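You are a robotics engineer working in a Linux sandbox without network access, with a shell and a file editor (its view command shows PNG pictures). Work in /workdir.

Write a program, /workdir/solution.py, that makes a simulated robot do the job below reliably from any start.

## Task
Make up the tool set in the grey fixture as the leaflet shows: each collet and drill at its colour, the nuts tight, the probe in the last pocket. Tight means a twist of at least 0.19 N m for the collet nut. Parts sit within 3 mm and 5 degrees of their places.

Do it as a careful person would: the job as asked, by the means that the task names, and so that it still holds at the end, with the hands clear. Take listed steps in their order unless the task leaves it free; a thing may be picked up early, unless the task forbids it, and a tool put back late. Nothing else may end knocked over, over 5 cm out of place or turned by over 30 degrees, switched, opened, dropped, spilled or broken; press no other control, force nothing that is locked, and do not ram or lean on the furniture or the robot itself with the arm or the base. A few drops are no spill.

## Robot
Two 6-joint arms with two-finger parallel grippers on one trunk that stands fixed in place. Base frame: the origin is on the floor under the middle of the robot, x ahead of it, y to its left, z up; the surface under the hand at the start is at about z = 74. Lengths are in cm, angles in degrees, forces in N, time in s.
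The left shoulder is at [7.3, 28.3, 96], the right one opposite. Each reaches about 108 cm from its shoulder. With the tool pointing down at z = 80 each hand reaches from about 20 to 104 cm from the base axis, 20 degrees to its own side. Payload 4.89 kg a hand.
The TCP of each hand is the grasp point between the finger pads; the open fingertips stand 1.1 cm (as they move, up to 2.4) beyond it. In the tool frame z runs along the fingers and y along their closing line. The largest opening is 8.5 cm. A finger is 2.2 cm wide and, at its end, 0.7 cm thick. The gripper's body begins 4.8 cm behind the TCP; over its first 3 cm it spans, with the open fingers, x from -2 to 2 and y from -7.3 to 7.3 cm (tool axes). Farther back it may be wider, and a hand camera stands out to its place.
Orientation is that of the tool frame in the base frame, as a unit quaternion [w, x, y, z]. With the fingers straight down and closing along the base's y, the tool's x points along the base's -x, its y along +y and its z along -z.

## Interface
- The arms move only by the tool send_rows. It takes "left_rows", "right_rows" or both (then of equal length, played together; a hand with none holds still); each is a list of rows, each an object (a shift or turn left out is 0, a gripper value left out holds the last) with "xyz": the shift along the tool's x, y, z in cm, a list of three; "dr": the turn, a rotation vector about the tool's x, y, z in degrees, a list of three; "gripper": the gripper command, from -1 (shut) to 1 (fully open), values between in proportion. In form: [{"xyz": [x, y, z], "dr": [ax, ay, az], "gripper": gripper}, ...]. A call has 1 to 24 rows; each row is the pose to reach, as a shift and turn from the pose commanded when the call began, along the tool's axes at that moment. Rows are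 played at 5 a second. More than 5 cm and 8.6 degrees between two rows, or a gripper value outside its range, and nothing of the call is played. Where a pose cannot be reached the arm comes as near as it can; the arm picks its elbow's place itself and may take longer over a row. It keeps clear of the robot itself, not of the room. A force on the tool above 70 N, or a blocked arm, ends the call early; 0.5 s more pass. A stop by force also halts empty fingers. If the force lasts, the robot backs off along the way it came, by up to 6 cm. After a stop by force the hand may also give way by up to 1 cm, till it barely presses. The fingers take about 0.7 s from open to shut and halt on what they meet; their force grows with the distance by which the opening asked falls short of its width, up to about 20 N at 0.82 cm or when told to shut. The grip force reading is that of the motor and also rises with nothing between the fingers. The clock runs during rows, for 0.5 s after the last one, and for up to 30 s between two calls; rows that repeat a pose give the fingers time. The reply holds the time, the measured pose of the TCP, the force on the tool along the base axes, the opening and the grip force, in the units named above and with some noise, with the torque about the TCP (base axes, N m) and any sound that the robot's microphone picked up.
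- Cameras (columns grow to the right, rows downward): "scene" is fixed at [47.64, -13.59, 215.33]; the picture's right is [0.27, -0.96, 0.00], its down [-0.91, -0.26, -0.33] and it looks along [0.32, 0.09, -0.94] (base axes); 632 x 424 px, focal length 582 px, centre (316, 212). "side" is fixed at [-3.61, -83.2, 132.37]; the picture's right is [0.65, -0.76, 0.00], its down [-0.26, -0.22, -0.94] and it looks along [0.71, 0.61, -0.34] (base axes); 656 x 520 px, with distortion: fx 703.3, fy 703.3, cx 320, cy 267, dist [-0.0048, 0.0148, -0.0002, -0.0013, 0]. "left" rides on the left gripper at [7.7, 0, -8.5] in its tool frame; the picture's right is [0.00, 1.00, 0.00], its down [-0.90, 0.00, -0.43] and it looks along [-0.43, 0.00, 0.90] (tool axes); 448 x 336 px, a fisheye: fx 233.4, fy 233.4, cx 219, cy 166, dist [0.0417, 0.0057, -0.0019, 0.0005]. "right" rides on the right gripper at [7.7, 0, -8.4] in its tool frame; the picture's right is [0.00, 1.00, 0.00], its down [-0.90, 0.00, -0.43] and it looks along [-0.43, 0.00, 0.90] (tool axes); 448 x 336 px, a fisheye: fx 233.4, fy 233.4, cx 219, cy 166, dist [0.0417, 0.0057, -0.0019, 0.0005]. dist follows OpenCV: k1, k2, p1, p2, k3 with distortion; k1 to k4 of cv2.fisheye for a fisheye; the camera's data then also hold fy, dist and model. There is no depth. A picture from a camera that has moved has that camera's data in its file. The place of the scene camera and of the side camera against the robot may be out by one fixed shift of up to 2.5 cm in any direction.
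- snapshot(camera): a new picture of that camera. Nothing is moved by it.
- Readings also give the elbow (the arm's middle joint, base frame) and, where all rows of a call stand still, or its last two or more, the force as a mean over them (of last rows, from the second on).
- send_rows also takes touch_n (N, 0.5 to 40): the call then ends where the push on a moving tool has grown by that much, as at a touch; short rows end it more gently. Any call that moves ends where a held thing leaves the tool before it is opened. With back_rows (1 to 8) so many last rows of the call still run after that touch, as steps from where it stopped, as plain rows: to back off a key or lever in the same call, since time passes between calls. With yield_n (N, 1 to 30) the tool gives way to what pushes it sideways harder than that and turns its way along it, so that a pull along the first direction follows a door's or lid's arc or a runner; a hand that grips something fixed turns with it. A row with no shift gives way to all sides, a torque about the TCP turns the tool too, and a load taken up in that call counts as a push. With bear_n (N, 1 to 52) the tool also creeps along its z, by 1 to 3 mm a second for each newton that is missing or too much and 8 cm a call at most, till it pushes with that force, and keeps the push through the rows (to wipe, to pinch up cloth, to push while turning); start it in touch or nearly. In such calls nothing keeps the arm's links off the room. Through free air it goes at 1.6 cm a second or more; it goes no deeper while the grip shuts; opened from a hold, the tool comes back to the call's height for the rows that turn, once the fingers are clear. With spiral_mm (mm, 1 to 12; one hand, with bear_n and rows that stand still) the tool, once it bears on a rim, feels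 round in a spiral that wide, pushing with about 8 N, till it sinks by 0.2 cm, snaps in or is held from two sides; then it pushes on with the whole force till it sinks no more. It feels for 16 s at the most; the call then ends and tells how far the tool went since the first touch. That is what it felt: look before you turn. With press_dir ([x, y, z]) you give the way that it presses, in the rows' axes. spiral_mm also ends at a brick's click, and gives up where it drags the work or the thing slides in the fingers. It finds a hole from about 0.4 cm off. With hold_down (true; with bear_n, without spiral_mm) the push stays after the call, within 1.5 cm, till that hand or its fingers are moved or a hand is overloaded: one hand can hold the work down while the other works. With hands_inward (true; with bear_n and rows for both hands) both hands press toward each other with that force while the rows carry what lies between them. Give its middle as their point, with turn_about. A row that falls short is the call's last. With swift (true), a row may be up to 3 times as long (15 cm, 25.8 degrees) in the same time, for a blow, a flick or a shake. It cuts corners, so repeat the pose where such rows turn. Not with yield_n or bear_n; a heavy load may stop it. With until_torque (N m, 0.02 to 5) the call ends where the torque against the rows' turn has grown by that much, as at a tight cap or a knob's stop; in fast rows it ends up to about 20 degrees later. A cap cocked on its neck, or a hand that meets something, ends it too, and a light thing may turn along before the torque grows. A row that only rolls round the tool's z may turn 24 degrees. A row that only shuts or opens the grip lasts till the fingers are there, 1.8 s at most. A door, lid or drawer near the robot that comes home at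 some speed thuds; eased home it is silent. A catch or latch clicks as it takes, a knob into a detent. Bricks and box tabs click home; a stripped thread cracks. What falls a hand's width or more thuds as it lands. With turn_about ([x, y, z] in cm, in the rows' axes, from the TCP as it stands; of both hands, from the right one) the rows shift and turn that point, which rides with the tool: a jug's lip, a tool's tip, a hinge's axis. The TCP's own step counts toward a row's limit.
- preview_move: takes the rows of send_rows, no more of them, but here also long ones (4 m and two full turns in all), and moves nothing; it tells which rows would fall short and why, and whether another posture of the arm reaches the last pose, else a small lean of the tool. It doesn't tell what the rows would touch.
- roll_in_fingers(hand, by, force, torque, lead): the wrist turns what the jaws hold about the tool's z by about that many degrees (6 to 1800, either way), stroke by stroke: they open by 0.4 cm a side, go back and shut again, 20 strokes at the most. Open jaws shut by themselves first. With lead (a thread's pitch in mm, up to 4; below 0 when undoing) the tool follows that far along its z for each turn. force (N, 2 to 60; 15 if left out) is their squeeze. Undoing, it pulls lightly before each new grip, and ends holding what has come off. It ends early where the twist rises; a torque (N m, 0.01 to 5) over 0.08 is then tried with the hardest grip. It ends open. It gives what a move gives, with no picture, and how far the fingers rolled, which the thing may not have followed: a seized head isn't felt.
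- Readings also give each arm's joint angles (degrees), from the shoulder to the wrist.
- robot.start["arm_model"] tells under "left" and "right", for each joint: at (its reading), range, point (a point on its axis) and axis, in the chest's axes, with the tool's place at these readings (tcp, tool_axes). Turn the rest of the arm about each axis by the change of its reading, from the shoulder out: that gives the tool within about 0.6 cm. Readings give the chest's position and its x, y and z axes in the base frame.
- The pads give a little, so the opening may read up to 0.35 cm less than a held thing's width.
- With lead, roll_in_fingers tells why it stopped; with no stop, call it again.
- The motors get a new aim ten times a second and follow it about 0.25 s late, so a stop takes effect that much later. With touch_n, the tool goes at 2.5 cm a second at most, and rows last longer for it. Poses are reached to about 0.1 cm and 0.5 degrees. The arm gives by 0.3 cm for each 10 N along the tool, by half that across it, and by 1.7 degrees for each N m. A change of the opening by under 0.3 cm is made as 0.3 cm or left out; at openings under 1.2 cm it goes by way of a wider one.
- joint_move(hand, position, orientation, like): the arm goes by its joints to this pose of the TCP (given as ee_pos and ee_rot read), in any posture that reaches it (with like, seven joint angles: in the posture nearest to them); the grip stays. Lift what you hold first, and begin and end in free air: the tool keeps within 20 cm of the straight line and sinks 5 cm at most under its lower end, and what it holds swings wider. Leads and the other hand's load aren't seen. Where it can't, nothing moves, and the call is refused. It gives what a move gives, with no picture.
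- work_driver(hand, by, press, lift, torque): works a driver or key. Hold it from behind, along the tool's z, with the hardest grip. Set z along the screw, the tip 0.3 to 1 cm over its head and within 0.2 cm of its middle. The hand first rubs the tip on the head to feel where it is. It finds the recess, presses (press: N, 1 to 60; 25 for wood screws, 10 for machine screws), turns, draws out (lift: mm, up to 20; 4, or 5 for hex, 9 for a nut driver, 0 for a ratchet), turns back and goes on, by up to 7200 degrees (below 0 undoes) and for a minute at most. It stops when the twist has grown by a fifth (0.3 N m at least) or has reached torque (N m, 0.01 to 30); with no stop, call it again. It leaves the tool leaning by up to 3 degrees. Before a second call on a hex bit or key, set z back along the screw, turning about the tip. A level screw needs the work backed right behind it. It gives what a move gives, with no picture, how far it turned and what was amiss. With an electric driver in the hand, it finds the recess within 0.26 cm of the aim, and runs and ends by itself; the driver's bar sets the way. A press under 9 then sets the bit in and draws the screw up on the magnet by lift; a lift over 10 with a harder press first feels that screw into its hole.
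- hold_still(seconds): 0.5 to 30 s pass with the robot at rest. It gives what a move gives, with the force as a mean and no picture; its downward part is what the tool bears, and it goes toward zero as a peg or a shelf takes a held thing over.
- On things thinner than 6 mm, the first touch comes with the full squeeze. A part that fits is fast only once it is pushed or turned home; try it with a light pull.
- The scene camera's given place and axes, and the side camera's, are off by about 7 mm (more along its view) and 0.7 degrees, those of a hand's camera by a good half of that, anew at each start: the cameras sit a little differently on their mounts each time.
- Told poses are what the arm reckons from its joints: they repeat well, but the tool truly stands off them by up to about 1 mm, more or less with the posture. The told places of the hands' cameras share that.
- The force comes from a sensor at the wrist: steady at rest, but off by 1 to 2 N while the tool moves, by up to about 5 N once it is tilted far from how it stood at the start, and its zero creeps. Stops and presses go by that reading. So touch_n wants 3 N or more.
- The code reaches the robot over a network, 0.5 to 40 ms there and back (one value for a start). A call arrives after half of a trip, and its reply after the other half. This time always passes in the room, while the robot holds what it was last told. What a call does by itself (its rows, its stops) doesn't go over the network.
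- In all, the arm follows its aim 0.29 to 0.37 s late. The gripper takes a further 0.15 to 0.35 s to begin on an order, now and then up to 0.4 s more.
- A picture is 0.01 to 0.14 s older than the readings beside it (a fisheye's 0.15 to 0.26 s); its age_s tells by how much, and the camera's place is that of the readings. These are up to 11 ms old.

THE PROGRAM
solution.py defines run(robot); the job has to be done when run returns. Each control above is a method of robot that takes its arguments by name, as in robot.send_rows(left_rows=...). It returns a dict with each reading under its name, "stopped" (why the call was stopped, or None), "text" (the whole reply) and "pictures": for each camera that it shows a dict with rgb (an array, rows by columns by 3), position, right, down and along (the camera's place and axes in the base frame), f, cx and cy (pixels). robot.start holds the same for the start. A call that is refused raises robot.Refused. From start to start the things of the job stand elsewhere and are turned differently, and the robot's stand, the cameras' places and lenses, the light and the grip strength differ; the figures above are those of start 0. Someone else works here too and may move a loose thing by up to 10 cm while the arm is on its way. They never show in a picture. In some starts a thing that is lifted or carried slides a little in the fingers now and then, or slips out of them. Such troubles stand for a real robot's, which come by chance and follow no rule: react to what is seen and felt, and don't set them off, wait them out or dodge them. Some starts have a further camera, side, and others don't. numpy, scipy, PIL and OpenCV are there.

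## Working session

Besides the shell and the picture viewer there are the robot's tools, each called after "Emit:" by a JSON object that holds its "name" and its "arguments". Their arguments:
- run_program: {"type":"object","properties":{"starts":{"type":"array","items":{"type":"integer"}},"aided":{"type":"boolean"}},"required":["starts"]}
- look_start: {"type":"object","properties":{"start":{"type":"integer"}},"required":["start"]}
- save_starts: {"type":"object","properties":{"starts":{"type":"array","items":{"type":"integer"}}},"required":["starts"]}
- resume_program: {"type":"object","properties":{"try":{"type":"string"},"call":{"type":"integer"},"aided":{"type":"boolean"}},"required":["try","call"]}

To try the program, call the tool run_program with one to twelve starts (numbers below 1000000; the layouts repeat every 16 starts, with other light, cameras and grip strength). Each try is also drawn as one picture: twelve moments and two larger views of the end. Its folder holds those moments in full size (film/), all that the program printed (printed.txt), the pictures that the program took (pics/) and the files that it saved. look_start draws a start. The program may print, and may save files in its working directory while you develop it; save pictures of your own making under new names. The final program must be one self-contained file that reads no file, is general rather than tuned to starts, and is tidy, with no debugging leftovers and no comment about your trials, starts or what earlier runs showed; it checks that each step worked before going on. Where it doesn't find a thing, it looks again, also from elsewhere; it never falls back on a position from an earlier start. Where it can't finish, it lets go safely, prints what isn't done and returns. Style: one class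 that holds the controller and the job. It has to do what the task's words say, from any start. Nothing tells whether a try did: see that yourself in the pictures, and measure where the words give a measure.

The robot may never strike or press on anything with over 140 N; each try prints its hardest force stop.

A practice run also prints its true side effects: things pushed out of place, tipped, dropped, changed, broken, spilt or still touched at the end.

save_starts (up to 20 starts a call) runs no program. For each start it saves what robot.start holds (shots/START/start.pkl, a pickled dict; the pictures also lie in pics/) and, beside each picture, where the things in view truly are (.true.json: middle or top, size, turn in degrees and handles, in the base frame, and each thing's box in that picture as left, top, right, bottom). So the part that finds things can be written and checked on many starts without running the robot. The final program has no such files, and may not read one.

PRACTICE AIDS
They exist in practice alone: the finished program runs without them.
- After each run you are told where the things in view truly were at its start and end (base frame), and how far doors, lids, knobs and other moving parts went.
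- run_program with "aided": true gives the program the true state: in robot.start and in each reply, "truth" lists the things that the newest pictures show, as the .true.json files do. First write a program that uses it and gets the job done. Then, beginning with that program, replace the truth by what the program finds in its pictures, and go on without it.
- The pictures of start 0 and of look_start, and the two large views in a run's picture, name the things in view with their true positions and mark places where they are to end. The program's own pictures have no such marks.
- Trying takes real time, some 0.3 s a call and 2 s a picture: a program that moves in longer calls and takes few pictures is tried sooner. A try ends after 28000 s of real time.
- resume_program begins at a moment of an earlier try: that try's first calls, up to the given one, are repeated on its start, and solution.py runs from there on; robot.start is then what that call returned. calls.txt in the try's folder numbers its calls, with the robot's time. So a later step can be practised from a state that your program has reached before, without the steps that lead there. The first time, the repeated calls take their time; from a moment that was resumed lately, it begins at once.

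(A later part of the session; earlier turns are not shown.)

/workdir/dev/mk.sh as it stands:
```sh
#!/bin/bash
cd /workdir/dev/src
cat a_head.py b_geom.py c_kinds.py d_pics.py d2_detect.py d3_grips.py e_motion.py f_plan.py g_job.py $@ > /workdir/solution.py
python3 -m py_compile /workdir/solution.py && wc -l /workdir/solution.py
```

```bash
cd /workdir/dev/src; head -c 29000 g_job.py
```

```text
    # ----------------------------------------------------------------------------- handling

    def close_views(self, hand, thing):
        self.set_grip(hand, OPEN)
        side_on = thing.kind.family == "drill" and thing.rot[2, 2] > 0.7
        target = thing.pos + thing.rot[:, 2] * (thing.kind.length / 2 if thing.kind.length < 11 else 7.9)
        return self.look_around(hand, target, self.random.uniform(-12, 12) + np.array([-45, 45]), 40 if side_on else 62)

    def inspect(self, hand, thing):
        """Measure a part, and the loose blocks next to it, with the hand that is to work on it. Returns the views."""
        views, self.at_work = self.close_views(hand, thing), (middle_of(thing), np.eye(3))
        self.refind_blocks(thing, views)
        need(self.refind(thing, views), f"the {thing.kind.name} isn't where it was")
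        return views

    def reach_in(self, hand, pos, way, name):
        """Go straight from the stand-off to a grip."""
        self.way_out, self.at_work = (hand, way, self.opening[hand]), (pos, self.aim[hand][1])
        need(not self.glide(hand, pos, step=0.5, touch_n=6), f"the fingers met something at the {name}")

    def back_out(self):
        """Open the hand that reached in, and draw it back."""
        (hand, way, opening), self.way_out = self.way_out, None
        self.set_grip(hand, opening)
        self.glide(hand, self.aim[hand][0] + STAND_OFF * way)

    def pick(self, plan, views):
        """Grip a part as planned, after a last look to see that it is still there."""
        hand, thing, before = plan.hand, plan.thing, Record(**vars(plan.thing))
        for doubted in (False, True):
            self.set_grip(hand, plan.opening)
            need(self.travel(hand, plan.pos + STAND_OFF * plan.way, plan.rot), f"no way to the {thing.kind.name}")
            view = self.snap(hand)
            if doubted or self.refind(Record(**vars(thing)), [view]):
                break
            views = self.inspect(hand, thing)
        self.refind(thing, [*views, view])
        need(norm(middle_of(thing) - middle_of(before)) < 0.6, f"the {thing.kind.name} has moved")
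        change = thing.rot @ before.rot.T
        pos, rot = thing.pos + change @ (plan.pos - before.pos), change @ plan.rot
        self.glide(hand, pos + (STAND_OFF - 1) * plan.way, rot)
        self.reach_in(hand, pos, plan.way, thing.kind.name)
        width = self.set_grip(hand, 0)
        need(0.15 < width < plan.grip.span + 0.5, f"the fingers missed the {thing.kind.name}")
        self.load[hand] = Record(**vars(gripped(thing, *self.pose(hand))), width=width, thing=thing, home=Record(**vars(thing)))
        self.things = without(self.things, [thing])

    def lift(self, plan, views):
        rise = self.lift_for(plan.thing)
        self.pick(plan, views)
        need(self.load[plan.hand].width > plan.grip.width - 0.7, f"the fingers took the {plan.thing.kind.name} at the wrong place")
        need(not self.glide(plan.hand, self.aim[plan.hand][0] + rise * UP), f"the {plan.thing.kind.name} didn't come up")
        self.way_out = None

    def held(self, hand):
        """The part in the hand, where it is now."""
        return placed(self.load[hand], *self.pose(hand))

    def holding(self, hand):
        return self.load[hand] is not None and abs(self.reading[f"{hand}_grip_width"] - self.load[hand].width) < 0.4

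    def feel_load(self, hand):
        if not self.holding(hand):
            self.at_work = middle_of(self.held(hand)), np.eye(3)
            raise Trouble(f"the {self.load[hand].kind.name} slipped out")

    def check_load(self, hand):
        """See and feel whether the part is still in the hand. Returns whether it has slid or turned there."""
        self.feel_load(hand)
        load, (pos, rot) = self.load[hand], self.pose(hand)
        moved = moved_in_hand(self.held(hand), self.snap(hand), pos + 1.4 * rot[:, 2], rot[:, 1])
        if moved:
            load.pos, load.rot = (moved.pos - pos) @ rot, rot.T @ moved.rot
        return bool(moved)

    def giving(self, hand, goal, rise):
        """The best tool pose for putting the held part at the goal, or None."""
        load = self.load[hand]
        give = one_of(self.holds(hand, goal, Record(pos=load.pos[None], rot=load.rot[None], span=load.width), rise), 0)
        return give if np.isfinite(give.score) else None

    def carry(self, hand, goal, rise):
        """Bring the held part over the goal. Returns the plan for putting it there."""
        for _ in range(3):
            give = self.giving(hand, goal, rise)
            need(give, f"the {goal.kind.name} can't be put down as it is held")
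            arrived = self.travel(hand, give.pos + rise * UP, give.rot)
            self.feel_load(hand)
            need(arrived, f"no way with the {goal.kind.name}")
            if not self.check_load(hand):
                break
        return give

    def release(self, hand, way, opening):
        """Let go and draw back. Returns the part where it was let go."""
        thing, now = self.load[hand].thing, self.held(hand)
        thing.pos, thing.rot = now.pos, now.rot
        self.things.append(thing)
        self.load[hand], self.way_out = None, (hand, way, opening)
        self.back_out()
        return thing

    def lower(self, hand, goal, rise):
        """Lower the held part into a hole, tapping around for it where it meets the rim. Returns the part, let go."""
        give, (_, loose, within, _) = self.carry(hand, goal, rise), HEIGHTS[goal.kind.family]
        for tap in TAPS:
            across = unit(give.rot[:, 1] * [1, 1, 0])
            pos = give.pos + tap[0] * np.cross(UP, across) + tap[1] * across
            self.at_work = goal.pos, np.eye(3)
            self.glide(hand, pos + rise * UP)
            self.feel_load(hand)
            self.glide(hand, pos, step=0.4, touch_n=4 if goal.kind.length < 11 else 7)
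            self.feel_load(hand)
            if self.pose(hand)[0][2] - pos[2] < within - loose:
                return self.release(hand, give.way, give.opening)
            self.glide(hand, pos + rise * UP)
            if self.check_load(hand):
                give = self.carry(hand, goal, rise)
        raise Trouble(f"the {goal.kind.name} didn't go in")

    def lay_down(self, hand, spot):
        """Put the held part on a spot of the table, or back into its hole."""
        if self.lift_for(spot) > 3.0:
            return self.set_down(self.lower(hand, spot, self.lift_for(spot)))
        give = self.carry(hand, spot, 3.0)
        self.glide(hand, give.pos - 0.3 * UP, step=0.4, touch_n=3)
        self.feel_load(hand)
        return self.set_down(self.release(hand, give.way, give.opening))

    def stage(self, hand, thing, goal, rise):
        """Lay a part down on a free spot, if possible one from where it can go to the goal."""
        views, options = self.inspect(hand, thing), []
        for spot in self.free_spots(thing, goal):
            if plan := self.transfer(thing, spot, 3.0, [hand]):
                options.append((plan, spot))
                if self.transfer(spot, goal, rise):
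                    options.reverse()
                    break
        need(options, f"no spot to lay the {thing.kind.name} down")
        self.lift(options[0][0], views)
        self.lay_down(hand, options[0][1])

    def drag(self, hand, thing):
        """Slide a lying part out of a tight spot."""
        views = self.inspect(hand, thing)
        plan = self.drag_for(thing, [hand])
        need(plan, f"no grip on the {thing.kind.name}")
        self.pick(plan, views)
        shares = np.r_[np.linspace(0, 1, int(max(norm(plan.slide.shift) / 0.5, abs(plan.slide.angle) / 3)) + 2), 1]
        pos, rot = slid(thing, plan.slide, shares, *self.aim[hand])
        self.play(hand, pos, rot, touch_n=15)
        self.glide(hand, self.aim[hand][0] - 1.5 * UP, step=0.3, touch_n=3)
        self.set_down(self.release(hand, self.aim[hand][1] @ plan.rot.T @ plan.way, plan.opening))
        self.follow(hand, thing)

    def shove(self, hand, thing):
        """Push a lying part that can't be gripped with the shut fingertips."""
        self.inspect(hand, thing)
        plan = self.shove_for(thing, [hand])
        need(plan, f"no room to shove the {thing.kind.name}")
        self.set_grip(hand, 0)
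        need(self.travel(hand, plan.pos + STAND_OFF * plan.way, plan.rot), f"no way to the {thing.kind.name}")
        self.at_work = plan.pos, plan.rot
        self.glide(hand, plan.pos, step=0.4, touch_n=4)
        self.glide(hand, self.aim[hand][0] + plan.push, step=0.4, touch_n=12)
        self.glide(hand, self.aim[hand][0] - 0.4 * unit(plan.push) + 0.3 * UP)
        self.glide(hand, self.aim[hand][0] + STAND_OFF * plan.way, step=0.5, touch_n=10)
        self.mishaps.append(self.at_work)
        thing.pos, thing.rot = slid(thing, plan.slide, 1, thing.pos - HOVER * UP, thing.rot)
        self.follow(hand, thing)

    def follow(self, hand, thing):
        """See where a part has come to rest after a slide."""
        try:
            self.inspect(hand, thing)
        except Trouble:
            self.things = without(self.things, [thing])
            self.rummage(middle_of(thing))
            need(not self.missing([thing.kind]), f"the {thing.kind.name} has rolled away")

    def make_handy(self, things, goal, rise):
        """Move one of the parts to where it is easier to take, or else a long part that hems them in."""
        score, hand, thing = self.handiest(things)
        if score < EASY:
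            lying = [thing for thing in things if abs(thing.rot[2, 2]) < 0.5]
            drag = best_of(map(self.drag_for, lying))
            skins = np.concatenate([skin_of(thing) for thing in things])
            beside = self.handiest([other for other in without(self.loose(HOLDER, PROBE), things) if distance_to(other, skins).min() < 2.5])
            if beside[0] > EASY and not (drag and drag.score > 1):
                score, hand, thing = beside
            elif drag and (drag.score > -2 or np.isfinite(score)):
                return self.drag(drag.hand, drag.thing)
            elif not np.isfinite(score) and (plan := best_of([drag, *map(self.shove_for, lying)])):
                return (self.drag if plan is drag else self.shove)(plan.hand, plan.thing)
        need(np.isfinite(score), f"no grip on the {things[0].kind.name}")
        return self.stage(hand, thing, Record(**{**vars(goal), "kind": thing.kind}), rise)

    # -------------------------------------------------------------------------------- steps

    @staticmethod
    def goal_at(station, kind):
        """Where a part is let go at its station, and by how much it is lowered to there."""
        _, loose, _, high = HEIGHTS[kind.family]
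        return Record(kind=kind, pos=station.pos + loose * UP, rot=np.eye(3)), high - loose

    def clear_out(self):
        """While the fixture is empty, get the long parts out of the tight spots around it.

        In front of the fixture the probe can wait: the parts around it are gone when its turn comes.
        """
        filled = unseen(self.fixture.pos, (4.6, 37, 20), self.fixture.rot)
        for _ in range(20):
            things = self.loose(HOLDER) + [probe for probe in self.loose(PROBE) if middle_of(probe)[0] > filled.pos[0] - 6]
            self.things.append(filled)
            cramped = [thing for thing in things if self.best_grip(thing)[0] < EASY]
            self.things.pop()
            if not cramped:
                return
            station = min(self.stations, key=lambda station: norm(station.pos - cramped[0].pos))
            self.make_handy(cramped, *self.goal_at(station, HOLDER))

    def centre(self, hand, station):
        """Measure where the station's axis is for this hand, by its collet."""
        collet = station.parts[1]
        self.inspect(hand, collet)
        for thing in [station, *station.parts]:
            thing.pos = np.r_[collet.pos[:2], thing.pos[2]]

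    def fetch(self, station, kind):
        """Lift a part of the kind in a grip that suits the station. Returns the hand."""
        for _ in range(8):
            need(self.loose(kind), f"no {kind.name} is to be seen")
            plan = best_of(self.transfer(thing, *self.goal_at(station, kind)) for thing in self.loose(kind))
            if not plan:
                self.make_handy(self.loose(kind), *self.goal_at(station, kind))
                continue
            if kind.family == "drill":
                self.centre(plan.hand, station)
            views = self.inspect(plan.hand, plan.thing)
            plan = self.transfer(plan.thing, *self.goal_at(station, kind), [plan.hand])
            if plan:
                self.lift(plan, views)
                return plan.hand
        raise Trouble(f"no way to fetch the {kind.name}")

    def feel(self, part, start=1.5):
        """Touch the top of a part at its station. Returns whether it is there; if so, its height is set."""
        grip, plans = feeling_grip(part.kind), []
        for hand in SIDE:
            options = self.holds(hand, part, grip, start + 0.5, np.abs(grip.pitch) < 56)
            options.score += grip.merit - 0.005 * norm(self.aim[hand][0] - part.pos)
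            plans.append(one_of(options, options.score.argmax(), hand=hand))
        plan = best_of(plans)
        need(np.isfinite(plan.score), f"no room to touch the {part.kind.name}")
        self.set_grip(plan.hand, grip.width)
        need(self.travel(plan.hand, plan.pos + start * UP, plan.rot), f"no way to the {part.kind.name}")
        lowest = plan.pos - (1.45 + above_place(part)) * UP
        self.glide(plan.hand, lowest, step=0.2, touch_n=4)
        short = self.pose(plan.hand)[0][2] - lowest[2]
        self.glide(plan.hand, plan.pos + (start + 0.5) * UP)
        if short > 0.17:
            part.pos = part.pos + (short - 0.45 - above_place(part)) * UP
        return short > 0.17

    def height_of(self, part):
        """How far a part at its station is felt to stand above its place."""
        need(self.feel(part), f"the {part.kind.name} isn't at its place")
        return above_place(part)

    def twist_felt(self, hand, part):
        """The torque on the hand about the part's axis."""
        lever = (self.pose(hand)[0] - part.pos) / 100
        return self.reading[f"{hand}_torque"][2] + np.cross(lever, self.reading[f"{hand}_wrist_force"])[2]

    def start_turning(self, part, sink):
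        """Put the open hand around a part at its station. Returns the stroke that it can give it, that much lower."""
        part.pos = part.pos - sink * UP
        stroke = self.stroke_for(part, turning_grip(part.kind))
        start = stroke.pos[0] + sink * UP
        self.set_grip(stroke.hand, stroke.width + 1.2)
        need(self.travel(stroke.hand, start + STAND_OFF * stroke.way[0], stroke.rot[0]), f"no way to the {part.kind.name}")
        self.reach_in(stroke.hand, start, stroke.way[0], part.kind.name)
        return stroke

    def turn_once(self, stroke, pos):
        """Grip and turn through the poses till the torque grows. Returns whether it did, and the last row."""
        hand = stroke.hand
        need(-0.7 < self.set_grip(hand, 0) - stroke.width < 0.5, "the fingers missed the part to be turned")
        resisted = self.play(hand, pos, stroke.rot, until_torque=0.2)
        last = int(norm(turn_between(stroke.rot, self.pose(hand)[1])).argmin())
        self.way_out = hand, stroke.way[last], stroke.width + 1.2
        return resisted, last

    def seat(self, part):
        """Turn a part, bearing lightly on it, till it has sunk to its place."""
        for _ in range(7):
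            above = self.height_of(part)
            if above < SEATED:
                return
            stroke = self.start_turning(part, 0.12 if part.kind.length > 11 else min(above, 0.4))
            self.turn_once(stroke, stroke.pos)
            self.back_out()
        raise Trouble(f"the {part.kind.name} doesn't sink to its place")

    def tighten(self, nut):
        """Screw a nut down in strokes till it takes the twist that makes it tight.

        Weak pads slip before the whole margin is reached, so it shrinks with each stroke that stalls.
        """
        above = max(self.height_of(nut), 0)
        stroke = self.start_turning(nut, above)
        hand, gone, stalls = stroke.hand, 0.0, 0
        for _ in range(60):
            heights = np.maximum(above - THREAD * (gone + 7.5 * np.arange(len(stroke.pos))) / 360, 0)
            pos = stroke.pos + np.outer(heights - 0.1, UP)
            stalled, last = self.turn_once(stroke, pos)
            rows = np.minimum(last + np.arange(5 + stalls % 4 if stalled else 1), len(pos) - 1)
            last = rows[-1]
            self.play(hand, pos[[*rows, last]], stroke.rot[[*rows, last]])
            twist = self.twist_felt(hand, nut)
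            self.set_grip(hand, stroke.width + 1.2)
            if twist - self.twist_felt(hand, nut) > TIGHT + max(0.12 - 0.02 * stalls, 0.03):
                self.back_out()
                need(self.height_of(nut) < SEATED, "the nut is jammed above its place")
                return
            gone, stalls = gone + 7.5 * last, stalls + bool(stalled)
            self.play(hand, stroke.pos[last::-1] + heights[last] * UP, stroke.rot[last::-1])
        raise Trouble("the nut doesn't come tight")

    @staticmethod
    def has(station, kind):
        return any(part.kind is kind for part in station.parts)

    def fill(self, station, kind):
        """One step of the leaflet at one station."""
        if not self.has(station, kind):
            goal, rise = self.goal_at(station, kind)
            part = self.lower(self.fetch(station, kind), goal, rise)
            part.pos, part.rot = goal.pos, goal.rot
            station.parts.append(part)
        (self.tighten if kind is NUT else self.seat)(station.parts[-1])

    # ----------------------------------------------------------------------------- recovery

    def let_go(self):
        """Empty the hands, laying down what they still hold, and draw them back."""
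        for hand, load in self.load.items():
            if self.holding(hand) and not self.way_out:
                spots = itertools.chain([load.home], self.free_spots(self.held(hand), self.held(hand)))
                for spot in itertools.islice((spot for spot in spots if self.giving(hand, spot, 3.0)), 4):
                    with suppress(Trouble):
                        self.lay_down(hand, spot)
                        break
            if self.holding(hand):
                self.glide(hand, self.aim[hand][0] - 30 * UP, step=0.5, touch_n=4)
            if self.load[hand]:
                self.way_out = self.way_out or (hand, -self.aim[hand][1][:, 2], min(load.width + 1.2, OPEN))
            self.load[hand] = None
        if self.way_out:
            self.back_out()

    def review(self, station, kind):
        """Feel whether the part that was being put in is at its station, whatever went wrong."""
        self.things = without(self.things, [part for part in station.parts if part.kind is kind])
        station.parts = [part for part in station.parts if part.kind is not kind]
        part = self.goal_at(station, kind)[0]
        self.things.append(part)
        try:
            if self.feel(part, 5.0):
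                station.parts.append(part)
        finally:
            self.things = without(self.things, without([part], station.parts))

    def attempt(self, work):
        """Do some work. After a mishap, get clear, look at everything anew and try again."""
        for count in range(ATTEMPTS):
            try:
                if count:
                    self.let_go()
                    if self.step:
                        self.review(*self.step)
                if count or self.fixture is None:
                    self.survey()
                work()
                return True
            except (Trouble, self.robot.Refused) as trouble:
                print(f"Mishap: {trouble}.")
                self.mishaps += [self.at_work] if self.at_work else []
                self.at_work = None
        return False

    def steps(self):
        """The leaflet's steps in their order, as (station, kind of part)."""
        tools = self.stations[:4]
        return [*((station, HOLDER) for station in tools), *((station, COLLETS[station.name]) for station in tools),
                *((station, DRILLS[station.name]) for station in tools), *((station, NUT) for station in tools),
                *((station, PROBE) for station in self.stations[4:])]

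    def advance(self):
        """Do the next step. Among parts of one family, one that is hemmed in waits for the others."""
        due = [step for step in self.to_do if step[1].family == self.to_do[0][1].family]
        begun = [step for step in due if self.has(*step)]
        free = (step for step in due if any(np.isfinite(self.best_grip(part)[0]) for part in self.loose(step[1])))
        self.step = next(itertools.chain(begun, free, due))
        self.fill(*self.step)
        self.to_do, self.step = without(self.to_do, [self.step]), None

    def run(self):
        self.attempt(self.clear_out)
        self.to_do = self.steps()
        while self.to_do and self.attempt(self.advance):
            pass
        self.let_go()
        self.clear_hands()
        for station, kind in self.to_do:
            print(f"Not done: the {kind.name} at the {station.name} pocket.")
        if self.fixture is None:
            print("Nothing is done: the fixture wasn't found.")


def run(robot):
    ToolSetJob(robot).run()
```

```bash
cd /workdir/dev; cat src/z_dev.py; cat dg.sh; cat res.py; ls ../runs | tail -20; df -h /workdir | tail -1
```

```text
RESUME = None
STRESS = 0
LIMIT = 2200


def run(robot):
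    import sys, pickle, time, traceback, functools
    out = open("out.txt", "w", buffering=1)
    sys.stdout = out
    np.set_printoptions(precision=2, suppress=True, linewidth=200)
    log, state = [], Record(depth=0, truth=[], calls=0, load=None, timer=1e9, listed=[], all=[])
    dice = np.random.default_rng(int(robot.start["pictures"]["scene"]["rgb"].sum()))

    class Spy:
        start = robot.start
        Refused = robot.Refused
        def __getattr__(s, name):
            def call(**args):
                hand = "left" if "left_rows" in args else "right"
                if STRESS and name == "send_rows" and job.load[hand] and job.load[hand] is not state.load:
                    state.load = job.load[hand]; p = STRESS * (0.5 if state.load.kind.length > 11 else 1)
                    state.timer = dice.integers(2, 50) if dice.random() < p else 1e9
                if STRESS and name == "send_rows" and job.load[hand]:
                    rows = args[hand + "_rows"]; state.timer -= len(rows)
                    if state.timer < 0:
                        key, still = hand + "_rows", {"xyz": [0, 0, 0], "dr": [0, 0, 0]}
                        call_(**{key: rows[:len(rows) + state.timer + 1]}); state.timer = 1e9
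                        call_(**{key: [{**still, "gripper": (job.load[hand].width + 0.8) / 4.25 - 1}] * 3})
                        r = dict(call_(**{key: [{**still, "gripper": -1}]})); r["stopped"] = "STRESS"
                        print(f"#{state.calls} STRESS DROP {job.load[hand].kind.name} at {np.array(r[hand + '_ee_pos']) - job.fixture.pos} w{r[hand + '_grip_width']}")
                        return r
                return call_(**args)
            def call_(**args):
                r = getattr(robot, name)(**args)
                state.calls += 1
                if state.calls > LIMIT: raise SystemExit("LIMIT")
                if r.get("truth"): state.truth = r["truth"]; state.all = (state.all + r["truth"])[-250:]
                entry = dict(n=state.calls, name=name, args={k: v for k, v in args.items() if "rows" not in k},
                             read={k: v for k, v in r.items() if k not in ("pictures", "truth")})
                if name == "snapshot":
                    pic = dict(r["pictures"][args["camera"]]); pic["rgb"] = cv2.imencode(".png", np.asarray(pic["rgb"]))[1]
                    pack = lambda t: t and (t.kind.name, t.pos, t.rot)
                    entry.update(pic=pic, truth=r.get("truth"), read={k: v for k, v in job.reading.items() if k not in ("pictures", "truth")},
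                                 by=[f.name for f in traceback.extract_stack()[:-1] if f.name not in ("traced",)][-6:],
                                 mount={h: m.copy() for h, m in job.mount.items()}, things=[pack(t) for t in job.things],
                                 load={h: pack(t) for h, t in job.load.items()})
                log.append(entry)
                if r.get("stopped"): print("  " * state.depth + f"#{state.calls} {r['stopped'][:58]}")
                for line in r.get("text", "").split("\n"):
                    if "out of reach" in line or "heard" in line: print("  " * state.depth + f"#{state.calls} NOTE {line[:200]}")
                return r
            return call

    def true_of(t):
        name = lambda n: n.replace('collet holder','holder').replace('setting ','').replace('collet nut','nut').replace('-topped','').replace('-banded','')
        c = [q for q in state.truth if name(q["name"]) == t.kind.name]
        if not c: return ""
        q = min(c, key=lambda q: norm(middle_of(t) - q["centre"]))
        return f" err{middle_of(t) - q['centre']}t{q.get('tilt', 0)}"

    def show(v):
        if isinstance(v, Record):
            if hasattr(v, "kind"): return f"{v.kind.name}{middle_of(v)}t{np.degrees(np.arccos(np.clip(v.rot[2, 2], -1, 1))):.0f}" + true_of(v)
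            if hasattr(v, "parts"): return v.name
            if hasattr(v, "push"): return f"shove({v.hand} push{v.push[:2]} z{v.rot[:, 2]} s{v.score:.2f})"
            if hasattr(v, "thing"): return f"plan({v.hand} {show(v.thing)} z{v.rot[:, 2]} cam{v.rot[2, 0]:.1f} w{v.grip.width} o{v.opening:.1f} s{v.score:.2f})" + (f" slide{v.slide.shift[:2]}{v.slide.angle}" if hasattr(v, 'slide') else '')
            if hasattr(v, "way") and hasattr(v, "hand"): return f"stroke({v.hand} {len(v.pos)} z{v.rot[0][:, 2]} cam{v.rot[0][2, 0]:.1f})"
            return getattr(v, "name", "_")
        if isinstance(v, (list, tuple)): return "[" + ",".join(show(x) for x in v[:5]) + "]"
        return f"{v:.2f}" if isinstance(v, (float, np.floating)) else str(v)

    def trace(name, before):
        plain = getattr(ToolSetJob, name)
        def traced(self, *a, **k):
            if before: print("  " * state.depth + f"#{state.calls} t{self.reading.get('t', 0):.0f} {name} " + " ".join(show(x) for x in a))
            state.depth += before
            try: r = plain(self, *a, **k)
            except Trouble as e:
                if not hasattr(e, "told"): print("  " * state.depth + f"#{state.calls} TROUBLE in {name}: {e}"); e.told = 1
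                raise
            finally: state.depth -= before
            if name == "refind": print("  " * state.depth + f"#{state.calls} refind {show(a[0])} b{belief(a[0], a[1]):.2f} n{len(a[1])}")
            elif name == "check_load": print("  " * state.depth + f"#{state.calls} load {r} {show(self.held(a[0]))} w{self.reading[a[0] + '_grip_width']}")
            elif name == "feel": print("  " * state.depth + f"#{state.calls} feel {r} above {above_place(a[0]):.2f} {show(a[0])} F{log[-2]['read']['left_wrist_force'][2]},{log[-2]['read']['right_wrist_force'][2]}")
            elif name == "twist_felt": state.tw = getattr(state, "tw", []) + [r]
            elif name == "tighten": print("  " * state.depth + f"twists {np.array(state.tw[::2]) - state.tw[1::2]}"); state.tw = []
            elif name in ("take_stock", "rummage"):
                seen = {(t.kind.name, *np.round(middle_of(t) / 1.0)) for t in state.listed}
                new = [t for t in self.loose(*PARTS, RACK, TRAY, BLOCK) if not any(u.kind is t.kind and norm(middle_of(u) - middle_of(t)) < 0.3 for u in state.listed)]
                print("\n".join([f"    {name} #{state.calls} cpu{time.process_time():.0f} {show(a)} missing {[k.name for k in self.missing(PARTS)]}"] + ["    " + show(t) + f" b{getattr(t, 'belief', 0):.2f}" for t in new]))
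                for k in self.missing(PARTS):
                    print("      truth", [(q["name"], q["centre"], q.get("tilt")) for q in state.all if k.name.split()[-1] in q["name"].split()[-1] and k.name.split()[0] in q["name"] and all(norm(middle_of(t) - q["centre"]) > 1 for t in self.things if t.kind is k)][-2:])
                state.listed = [Record(**vars(t)) for t in self.things]
            elif r is not None and name not in ("inspect", "carry", "fetch"): print("  " * state.depth + f"-> {name} {show(r)}" + (" " + show(a[1]) if name == "height_of" else ""))
            return r
        setattr(ToolSetJob, name, traced)

    for name in "survey fill stage pick let_go review drag shove lower tighten".split():
        if hasattr(ToolSetJob, name): trace(name, 1)
    for name in "take_stock rummage refind check_load release feel twist_felt stroke_for inspect carry fetch seat make_handy shove_for".split():
        if hasattr(ToolSetJob, name): trace(name, 0)
    job = ToolSetJob(Spy())
    kinds = {id(k): i for i, k in enumerate([FIXTURE, RACK, TRAY, BLOCK, LEAFLET, *PARTS])}
    class Out(pickle.Pickler):
        def persistent_id(s, o): return kinds.get(id(o))
    class In(pickle.Unpickler):
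        def persistent_load(s, i): return [FIXTURE, RACK, TRAY, BLOCK, LEAFLET, *PARTS][i]
    def saving(plain):
        def call(*a):
            d = {k: v for k, v in vars(job).items() if k not in ("robot", "views", "overview", "fill", "survey", "free") and not callable(v)}
            d["reading"] = {k: v for k, v in job.reading.items() if k not in ("pictures",)}
            d["overview"] = Record(corner=job.overview.corner, shape=job.overview.shape, table=np.uint8(job.overview.table))
            Out(open(f"state{state.calls}.pkl", "wb")).dump(d)
            return plain(*a)
        return call
    job.fill = saving(job.fill)
    job.make_handy = saving(job.make_handy)
    if RESUME:
        import io, zlib, base64
        vars(job).update(In(io.BytesIO(zlib.decompress(base64.b64decode(RESUME[1])))).load()); state.calls = RESUME[0]
        todo = job.to_do
        if todo: job.clear_out = lambda: None; job.steps = lambda: todo
        job.step = None
    if STRESS:
        if STRESS > 0.3: job.tighten = lambda nut: print("nut above", job.height_of(nut))
        def going_on():
            job.attempt(job.clear_out); job.to_do = job.steps(); dead = 0
            while job.to_do and dead < 3:
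                if not job.attempt(job.advance):
                    station, kind = job.step or job.to_do[0]
                    print("GAVE UP", station.name, kind.name); dead += 1; job.let_go(); job.step = None
                    job.to_do = [s for s in job.to_do if s[0] is not station]
                    if job.missing([kind]): kind.count -= 1
        job.run = going_on; globals()["ATTEMPTS"] = 4
    t0 = time.time()
    print("START", robot.start.get("t"))
    try:
        job.run()
    except BaseException:
        traceback.print_exc(file=out)
    print(f"END calls {state.calls} sim {job.reading.get('t')} real {time.time() - t0:.0f} cpu {time.process_time():.0f} mem {__import__('resource').getrusage(0).ru_maxrss // 1000}")
    pickle.dump(log, open("log.pkl", "wb"))
#!/bin/bash
cd /workdir/runs; for d in $1_*; do echo == $d; grep "STRESS DROP\|Mishap\|END\|NOTE\|GAVE\|Trace\|Error\|held thing\|Not done\|load True" $d/out.txt | grep -v "heard: thud\|slipped out\|didn't come up" | sed 's/^ *//; s/stopped in row.*held thing.*/SLIP/' | cut -c1-130 | uniq -c | sed 's/^ *1 //' ; grep twists $d/out.txt | sed 's/.*\(.\{12\}\)$/\1/' | tr '\n' ' '; echo; done
# usage: res.py RUN CALL  -> dev build that starts from the saved state
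import sys,glob,zlib,base64,os
os.system('/workdir/dev/mk.sh z_dev.py')
f=glob.glob(f'/workdir/runs/{sys.argv[1]}*/state{sys.argv[2]}.pkl')[0]
s=open('/workdir/solution.py').read().replace('RESUME = None',f'RESUME = ({sys.argv[2]}, {base64.b64encode(zlib.compress(open(f,"rb").read()))!r})')
open('/workdir/solution.py','w').write(s); print(f)
021_start37
021_start38
022_start34
022_start36
022_start39
022_start42
022_start48
022_start53
023_start40
023_start43
023_start44
023_start45
023_start46
023_start47
024_start56
024_start59
024_start60
024_start61
024_start62
024_start63
/dev/vda        252G  6.5G   75G   8% /
```

```bash
cd /workdir; dev/mk.sh
```

```text
1877 /workdir/solution.py
```

Emit:
{"name": "run_program", "arguments": {"starts": [64,65,67,70,73,74]}}

```text
start 64: the program ran to its end; ended at 2512 s after 939 calls; force stops 0; side effects: none; picture: runs/025_start64/film.png
truly, at the start (base frame, cm): collet holder middle [106.5, 30.6, 76.2], turned 78.0 degrees; red-topped collet middle [77.4, 5.5, 76.2], turned -90.0 degrees; red-banded drill middle [77.5, -13.3, 79.0], turned -92.0 degrees; collet holder middle [94.4, 23.9, 76.3], turned -75.0 degrees; blue-topped collet middle [81.7, 19.1, 75.7], turned -152.0 degrees; blue-banded drill middle [77.0, -23.3, 79.2], turned -92.0 degrees; collet holder middle [87.5, 41.2, 76.2], turned -91.0 degrees; green-topped collet middle [72.5, -1.9, 75.1], turned -97.0 degrees; green-banded drill middle [77.7, -8.3, 79.5], turned -92.0 degrees; collet holder middle [88.2, -27.1, 76.2], turned -1.0 degrees; yellow-topped collet middle [83.4, 4.8, 75.7], turned 6.0 degrees; yellow-banded drill middle [77.3, -18.3, 79.7], turned -92.0 degrees; setting probe middle [103.5, -37.5, 76.1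], turned 57.0 degrees; collet nut middle [68.1, 13.6, 75.1], turned 124.0 degrees; collet nut middle [68.0, 3.1, 75.1], turned -85.0 degrees; collet nut middle [70.0, -9.2, 75.1], turned -86.0 degrees
truly, at the end (base frame, cm): collet holder middle [90.0, -3.0, 81.0], turned -92.0 degrees; red-topped collet middle [90.0, 13.0, 86.5], turned -81.0 degrees; red-banded drill middle [90.0, 13.0, 88.0], turned -56.0 degrees; collet holder middle [90.0, 13.0, 81.0], turned -92.0 degrees; blue-topped collet middle [90.0, 5.1, 86.5], turned -167.0 degrees; blue-banded drill middle [90.0, 5.1, 88.2], turned -78.0 degrees; collet holder middle [90.0, 5.1, 81.0], turned -92.0 degrees; green-topped collet middle [90.0, -3.0, 86.5], turned 28.0 degrees; green-banded drill middle [90.0, -3.0, 88.5], turned -88.0 degrees; collet holder middle [90.0, -11.0, 81.0], turned -92.0 degrees; yellow-topped collet middle [90.0, -11.0, 86.5], turned -17.0 degrees; yellow-banded drill middle [90.1, -11.0, 88.7], turned -88.0 degrees; setting probe middle [90.0, -19.0, 84.1], turned -91.0 degrees; collet nut middle [90.0, 13.0, 87.3], turned 122.0 degrees; collet nut middle [90.0, 5.1, 87.3], turned -72.0 degrees; collet nut middle [90.0, -3.0, 87.3], turned -66.0 degrees
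Mishap: the blue drill isn't where it was.

start 65: the program ran to its end; ended at 2986 s after 1178 calls; force stops 0; side effects: none; picture: runs/025_start65/film.png
truly, at the start (base frame, cm): collet holder middle [81.3, 44.5, 76.2], turned 10.0 degrees; red-topped collet middle [82.5, 12.0, 76.2], turned -90.0 degrees; red-banded drill middle [84.1, -7.5, 79.0], turned -87.0 degrees; collet holder middle [75.0, 25.6, 76.2], turned -67.0 degrees; blue-topped collet middle [86.8, 22.5, 75.7], turned 151.0 degrees; blue-banded drill middle [84.6, -17.5, 79.2], turned -87.0 degrees; collet holder middle [96.2, 27.7, 76.1], turned -112.0 degrees; green-topped collet middle [74.4, 0.2, 75.7], turned 112.0 degrees; green-banded drill middle [83.8, -2.5, 79.5], turned -87.0 degrees; collet holder middle [83.0, -42.1, 76.2], turned -20.0 degrees; yellow-topped collet middle [76.6, 6.2, 75.7], turned -112.0 degrees; yellow-banded drill middle [84.4, -12.5, 79.7], turned -87.0 degrees; setting probe middle [101.8, -39.3, 76.1], turned -116.0 degrees; collet nut middle [71.4, 16.8, 75.1], turned 173.0 degrees; collet nut middle [70.5, 5.7, 75.1], turned -84.0 degrees; collet nut middle [71.2, -6.2, 75.1], turned -94.0 degrees
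truly, at the end (base frame, cm): collet holder middle [95.0, 1.9, 81.0], turned -92.0 degrees; red-topped collet middle [95.0, 18.0, 86.5], turned -92.0 degrees; red-banded drill middle [95.0, 18.0, 88.0], turned -105.0 degrees; collet holder middle [95.0, 10.1, 81.0], turned -92.0 degrees; blue-topped collet middle [95.0, 10.1, 86.5], turned 140.0 degrees; blue-banded drill middle [95.0, 10.1, 88.3], turned -74.0 degrees; collet holder middle [95.0, 18.0, 81.0], turned -92.0 degrees; green-topped collet middle [95.0, 1.9, 86.5], turned 111.0 degrees; green-banded drill middle [95.0, 2.0, 88.5], turned -82.0 degrees; collet holder middle [95.0, -6.1, 81.0], turned -91.0 degrees; yellow-topped collet middle [95.0, -6.1, 86.5], turned -127.0 degrees; yellow-banded drill middle [95.1, -6.1, 88.7], turned -82.0 degrees; setting probe middle [95.0, -14.0, 84.1], turned -91.0 degrees; collet nut middle [95.0, 18.0, 87.3], turned 177.0 degrees; collet nut middle [95.0, 10.1, 87.3], turned -70.0 degrees; collet nut middle [95.0, 1.9, 87.3], turned -74.0 degrees
Mishap: the fingers missed the probe.

start 67: the program ran to its end; ended at 2645 s after 1043 calls; force stops 0; side effects: none; picture: runs/025_start67/film.png
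truly, at the start (base frame, cm): collet holder middle [74.4, -1.8, 76.2], turned 179.0 degrees; red-topped collet middle [87.2, -15.2, 75.7], turned -35.0 degrees; red-banded drill middle [82.5, -38.0, 79.0], turned -90.0 degrees; collet holder middle [83.4, 19.0, 76.2], turned -28.0 degrees; blue-topped collet middle [87.9, -4.4, 75.7], turned 30.0 degrees; blue-banded drill middle [82.5, -48.0, 79.2], turned -90.0 degrees; collet holder middle [103.2, -19.1, 76.2], turned 54.0 degrees; green-topped collet middle [78.4, -18.2, 75.7], turned -1.0 degrees; green-banded drill middle [82.5, -33.0, 79.5], turned -90.0 degrees; collet holder middle [76.7, -49.2, 76.2], turned 24.0 degrees; yellow-topped collet middle [77.9, -7.6, 75.7], turned -60.0 degrees; yellow-banded drill middle [82.5, -43.0, 79.7], turned -90.0 degrees; setting probe middle [83.4, -54.0, 76.6], turned -96.0 degrees; collet nut middle [71.6, -9.2, 75.1], turned 55.0 degrees; collet nut middle [66.9, -31.3, 75.1], turned -48.0 degrees; collet nut middle [76.0, -34.0, 75.1], turned -100.0 degrees
truly, at the end (base frame, cm): collet holder middle [95.0, -12.0, 81.0], turned -92.0 degrees; red-topped collet middle [95.0, -12.0, 86.5], turned -28.0 degrees; red-banded drill middle [95.0, -12.0, 88.0], turned -76.0 degrees; collet holder middle [95.0, -36.1, 81.0], turned -92.0 degrees; blue-topped collet middle [95.0, -20.1, 86.5], turned 9.0 degrees; blue-banded drill middle [95.0, -20.0, 88.2], turned -76.0 degrees; collet holder middle [95.0, -28.0, 81.0], turned -92.0 degrees; green-topped collet middle [95.0, -28.0, 86.5], turned -9.0 degrees; green-banded drill middle [95.0, -28.0, 88.5], turned -94.0 degrees; collet holder middle [95.0, -20.0, 81.0], turned -92.0 degrees; yellow-topped collet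 middle [95.0, -36.1, 86.5], turned -73.0 degrees; yellow-banded drill middle [95.0, -36.1, 88.7], turned -85.0 degrees; setting probe middle [95.0, -44.1, 84.1], turned -89.0 degrees; collet nut middle [95.0, -12.0, 87.3], turned 39.0 degrees; collet nut middle [95.0, -28.0, 87.3], turned -51.0 degrees; collet nut middle [95.0, -20.0, 87.3], turned -115.0 degrees

start 70: the program ran to its end; ended at 2369 s after 884 calls; force stops 0; side effects: none; picture: runs/025_start70/film.png
truly, at the start (base frame, cm): collet holder middle [69.4, 41.5, 76.2], turned 61.0 degrees; red-topped collet middle [80.9, 3.6, 75.7], turned 12.0 degrees; red-banded drill middle [77.8, -14.2, 79.0], turned -102.0 degrees; collet holder middle [101.8, 39.1, 76.2], turned -26.0 degrees; blue-topped collet middle [81.8, 17.5, 75.7], turned 104.0 degrees; blue-banded drill middle [75.7, -24.0, 79.2], turned -102.0 degrees; collet holder middle [82.4, 38.1, 76.0], turned 177.0 degrees; green-topped collet middle [75.2, 3.6, 76.2], turned -92.0 degrees; green-banded drill middle [78.9, -9.3, 79.5], turned -102.0 degrees; collet holder middle [71.1, -44.5, 76.2], turned 36.0 degrees; yellow-topped collet middle [70.9, 14.0, 75.1], turned -71.0 degrees; yellow-banded drill middle [76.8, -19.1, 79.7], turned -102.0 degrees; setting probe middle [95.8, -28.1, 76.2], turned 61.0 degrees; collet nut middle [66.3, 11.7, 75.1], turned -23.0 degrees; collet nut middle [66.2, 3.4, 75.1], turned 111.0 degrees; collet nut middle [65.5, -6.7, 75.1], turned 43.0 degrees
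truly, at the end (base frame, cm): collet holder middle [90.0, 13.0, 81.0], turned -92.0 degrees; red-topped collet middle [89.9, 13.0, 86.5], turned 26.0 degrees; red-banded drill middle [90.0, 13.0, 88.0], turned -109.0 degrees; collet holder middle [90.0, -11.0, 81.0], turned -92.0 degrees; blue-topped collet middle [90.0, 5.0, 86.5], turned 99.0 degrees; blue-banded drill middle [90.0, 5.0, 88.2], turned -88.0 degrees; collet holder middle [90.0, 5.0, 81.0], turned -92.0 degrees; green-topped collet middle [90.0, -2.9, 86.5], turned -101.0 degrees; green-banded drill middle [90.0, -2.9, 88.5], turned -97.0 degrees; collet holder middle [90.0, -3.0, 81.0], turned -92.0 degrees; yellow-topped collet middle [90.0, -10.9, 86.5], turned 164.0 degrees; yellow-banded drill middle [90.1, -10.9, 88.7], turned -96.0 degrees; setting probe middle [90.0, -19.0, 84.1], turned 91.0 degrees; collet nut middle [90.0, 13.0, 87.3], turned -16.0 degrees; collet nut middle [90.0, 5.0, 87.3], turned 126.0 degrees; collet nut middle [90.0, -3.0, 87.3], turned 3.0 degrees

start 73: the program ran to its end; ended at 2649 s after 1048 calls; force stops 0; side effects: none; picture: runs/025_start73/film.png
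truly, at the start (base frame, cm): collet holder middle [67.9, 15.6, 76.2], turned -103.0 degrees; red-topped collet middle [82.6, 2.6, 75.7], turned 173.0 degrees; red-banded drill middle [76.1, -15.0, 79.0], turned -88.0 degrees; collet holder middle [72.4, 37.0, 76.2], turned 9.0 degrees; blue-topped collet middle [82.7, 8.7, 75.7], turned 65.0 degrees; blue-banded drill middle [76.4, -25.0, 79.2], turned -88.0 degrees; collet holder middle [101.5, 26.0, 76.2], turned 169.0 degrees; green-topped collet middle [82.8, -4.8, 75.7], turned -164.0 degrees; green-banded drill middle [75.9, -10.0, 79.5], turned -88.0 degrees; collet holder middle [99.4, -36.3, 76.2], turned -31.0 degrees; yellow-topped collet middle [76.1, 9.2, 76.2], turned -84.0 degrees; yellow-banded drill middle [76.2, -20.0, 79.7], turned -88.0 degrees; setting probe middle [90.9, -49.6, 76.1], turned -161.0 degrees; collet nut middle [64.4, 2.4, 75.1], turned -85.0 degrees; collet nut middle [69.0, -3.5, 75.1], turned -90.0 degrees; collet nut middle [68.4, -12.5, 75.1], turned 64.0 degrees
truly, at the end (base frame, cm): collet holder middle [90.0, 8.0, 81.0], turned -92.0 degrees; red-topped collet middle [90.0, 8.0, 86.5], turned 167.0 degrees; red-banded drill middle [90.0, 8.0, 88.0], turned -60.0 degrees; collet holder middle [90.0, -8.0, 81.0], turned -92.0 degrees; blue-topped collet middle [90.0, 0.0, 86.5], turned 69.0 degrees; blue-banded drill middle [90.0, 0.0, 88.2], turned -73.0 degrees; collet holder middle [90.0, -0.1, 81.0], turned -92.0 degrees; green-topped collet middle [90.0, -8.0, 86.5], turned -158.0 degrees; green-banded drill middle [90.0, -8.0, 88.5], turned -82.0 degrees; collet holder middle [90.0, -15.9, 81.0], turned -92.0 degrees; yellow-topped collet middle [90.0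, -15.9, 86.5], turned -108.0 degrees; yellow-banded drill middle [90.1, -15.9, 88.7], turned -89.0 degrees; setting probe middle [90.0, -23.9, 84.1], turned -88.0 degrees; collet nut middle [90.0, -8.0, 87.3], turned -118.0 degrees; collet nut middle [90.0, 8.0, 87.3], turned -76.0 degrees; collet nut middle [90.0, -0.1, 87.3], turned 85.0 degrees
Mishap: the holder isn't where it was.
Mishap: the holder slipped out.
Mishap: no way to the holder.

start 74: the program ran to its end; ended at 2251 s after 882 calls; force stops 0; side effects: none; picture: runs/025_start74/film.png
truly, at the start (base frame, cm): collet holder middle [62.4, 20.6, 76.2], turned -176.0 degrees; red-topped collet middle [84.4, 4.4, 75.7], turned 37.0 degrees; red-banded drill middle [79.7, -12.5, 79.0], turned -102.0 degrees; collet holder middle [89.0, 21.6, 76.2], turned 23.0 degrees; blue-topped collet middle [73.9, 12.2, 75.7], turned 20.0 degrees; blue-banded drill middle [77.6, -22.3, 79.2], turned -102.0 degrees; collet holder middle [87.4, 37.4, 76.2], turned 156.0 degrees; green-topped collet middle [77.5, 2.0, 76.2], turned -90.0 degrees; green-banded drill middle [80.8, -7.7, 79.5], turned -102.0 degrees; collet holder middle [79.9, -44.5, 76.2], turned 157.0 degrees; yellow-topped collet middle [82.5, 9.1, 75.7], turned -173.0 degrees; yellow-banded drill middle [78.7, -17.4, 79.7], turned -102.0 degrees; setting probe middle [101.6, -37.0, 76.1], turned 61.0 degrees; collet nut middle [65.8, 9.4, 75.1], turned -92.0 degrees; collet nut middle [69.5, 2.2, 75.1], turned 47.0 degrees; collet nut middle [67.7, -8.7, 75.1], turned 170.0 degrees
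truly, at the end (base frame, cm): collet holder middle [90.0, 13.0, 81.0], turned -91.0 degrees; red-topped collet middle [90.0, 13.0, 86.5], turned 21.0 degrees; red-banded drill middle [79.7, -12.5, 79.0], turned -102.0 degrees; collet holder middle [90.0, -11.0, 81.0], turned -90.0 degrees; blue-topped collet middle [90.0, 4.9, 86.5], turned 14.0 degrees; blue-banded drill middle [77.6, -22.3, 79.2], turned -102.0 degrees; collet holder middle [90.0, 4.9, 81.0], turned -91.0 degrees; green-topped collet middle [84.6, -10.7, 75.1], turned 27.0 degrees; green-banded drill middle [80.8, -7.7, 79.5], turned -102.0 degrees; collet holder middle [90.0, -3.1, 81.0], turned -89.0 degrees; yellow-topped collet middle [90.0, -11.0, 86.5], turned -176.0 degrees; yellow-banded drill middle [78.7, -17.4, 79.7], turned -102.0 degrees; setting probe middle [101.6, -37.0, 76.1], turned 61.0 degrees; collet nut middle [65.8, 9.4, 75.1], turned -92.0 degrees; collet nut middle [69.5, 2.2, 75.1], turned 47.0 degrees; collet nut middle [67.7, -8.7, 75.1], turned 170.0 degrees
Mishap: the holder isn't where it was.
Mishap: the green collet slipped out.
Mishap: no grip on the green collet.
Mishap: no grip on the green collet.
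Mishap: no grip on the green collet.
Mishap: no grip on the green collet.
Mishap: no grip on the green collet.
Mishap: no grip on the green collet.
Mishap: no grip on the green collet.
Mishap: no grip on the green collet.
Not done: the green collet at the green pocket.
Not done: the red drill at the red pocket.
Not done: the blue drill at the blue pocket.
Not done: the green drill at the green pocket.
Not done: the yellow drill at the yellow pocket.
Not done: the nut at the red pocket.
Not done: the nut at the blue pocket.
Not done: the nut at the green pocket.
Not done: the nut at the yellow pocket.
Not done: the probe at the last pocket.
```

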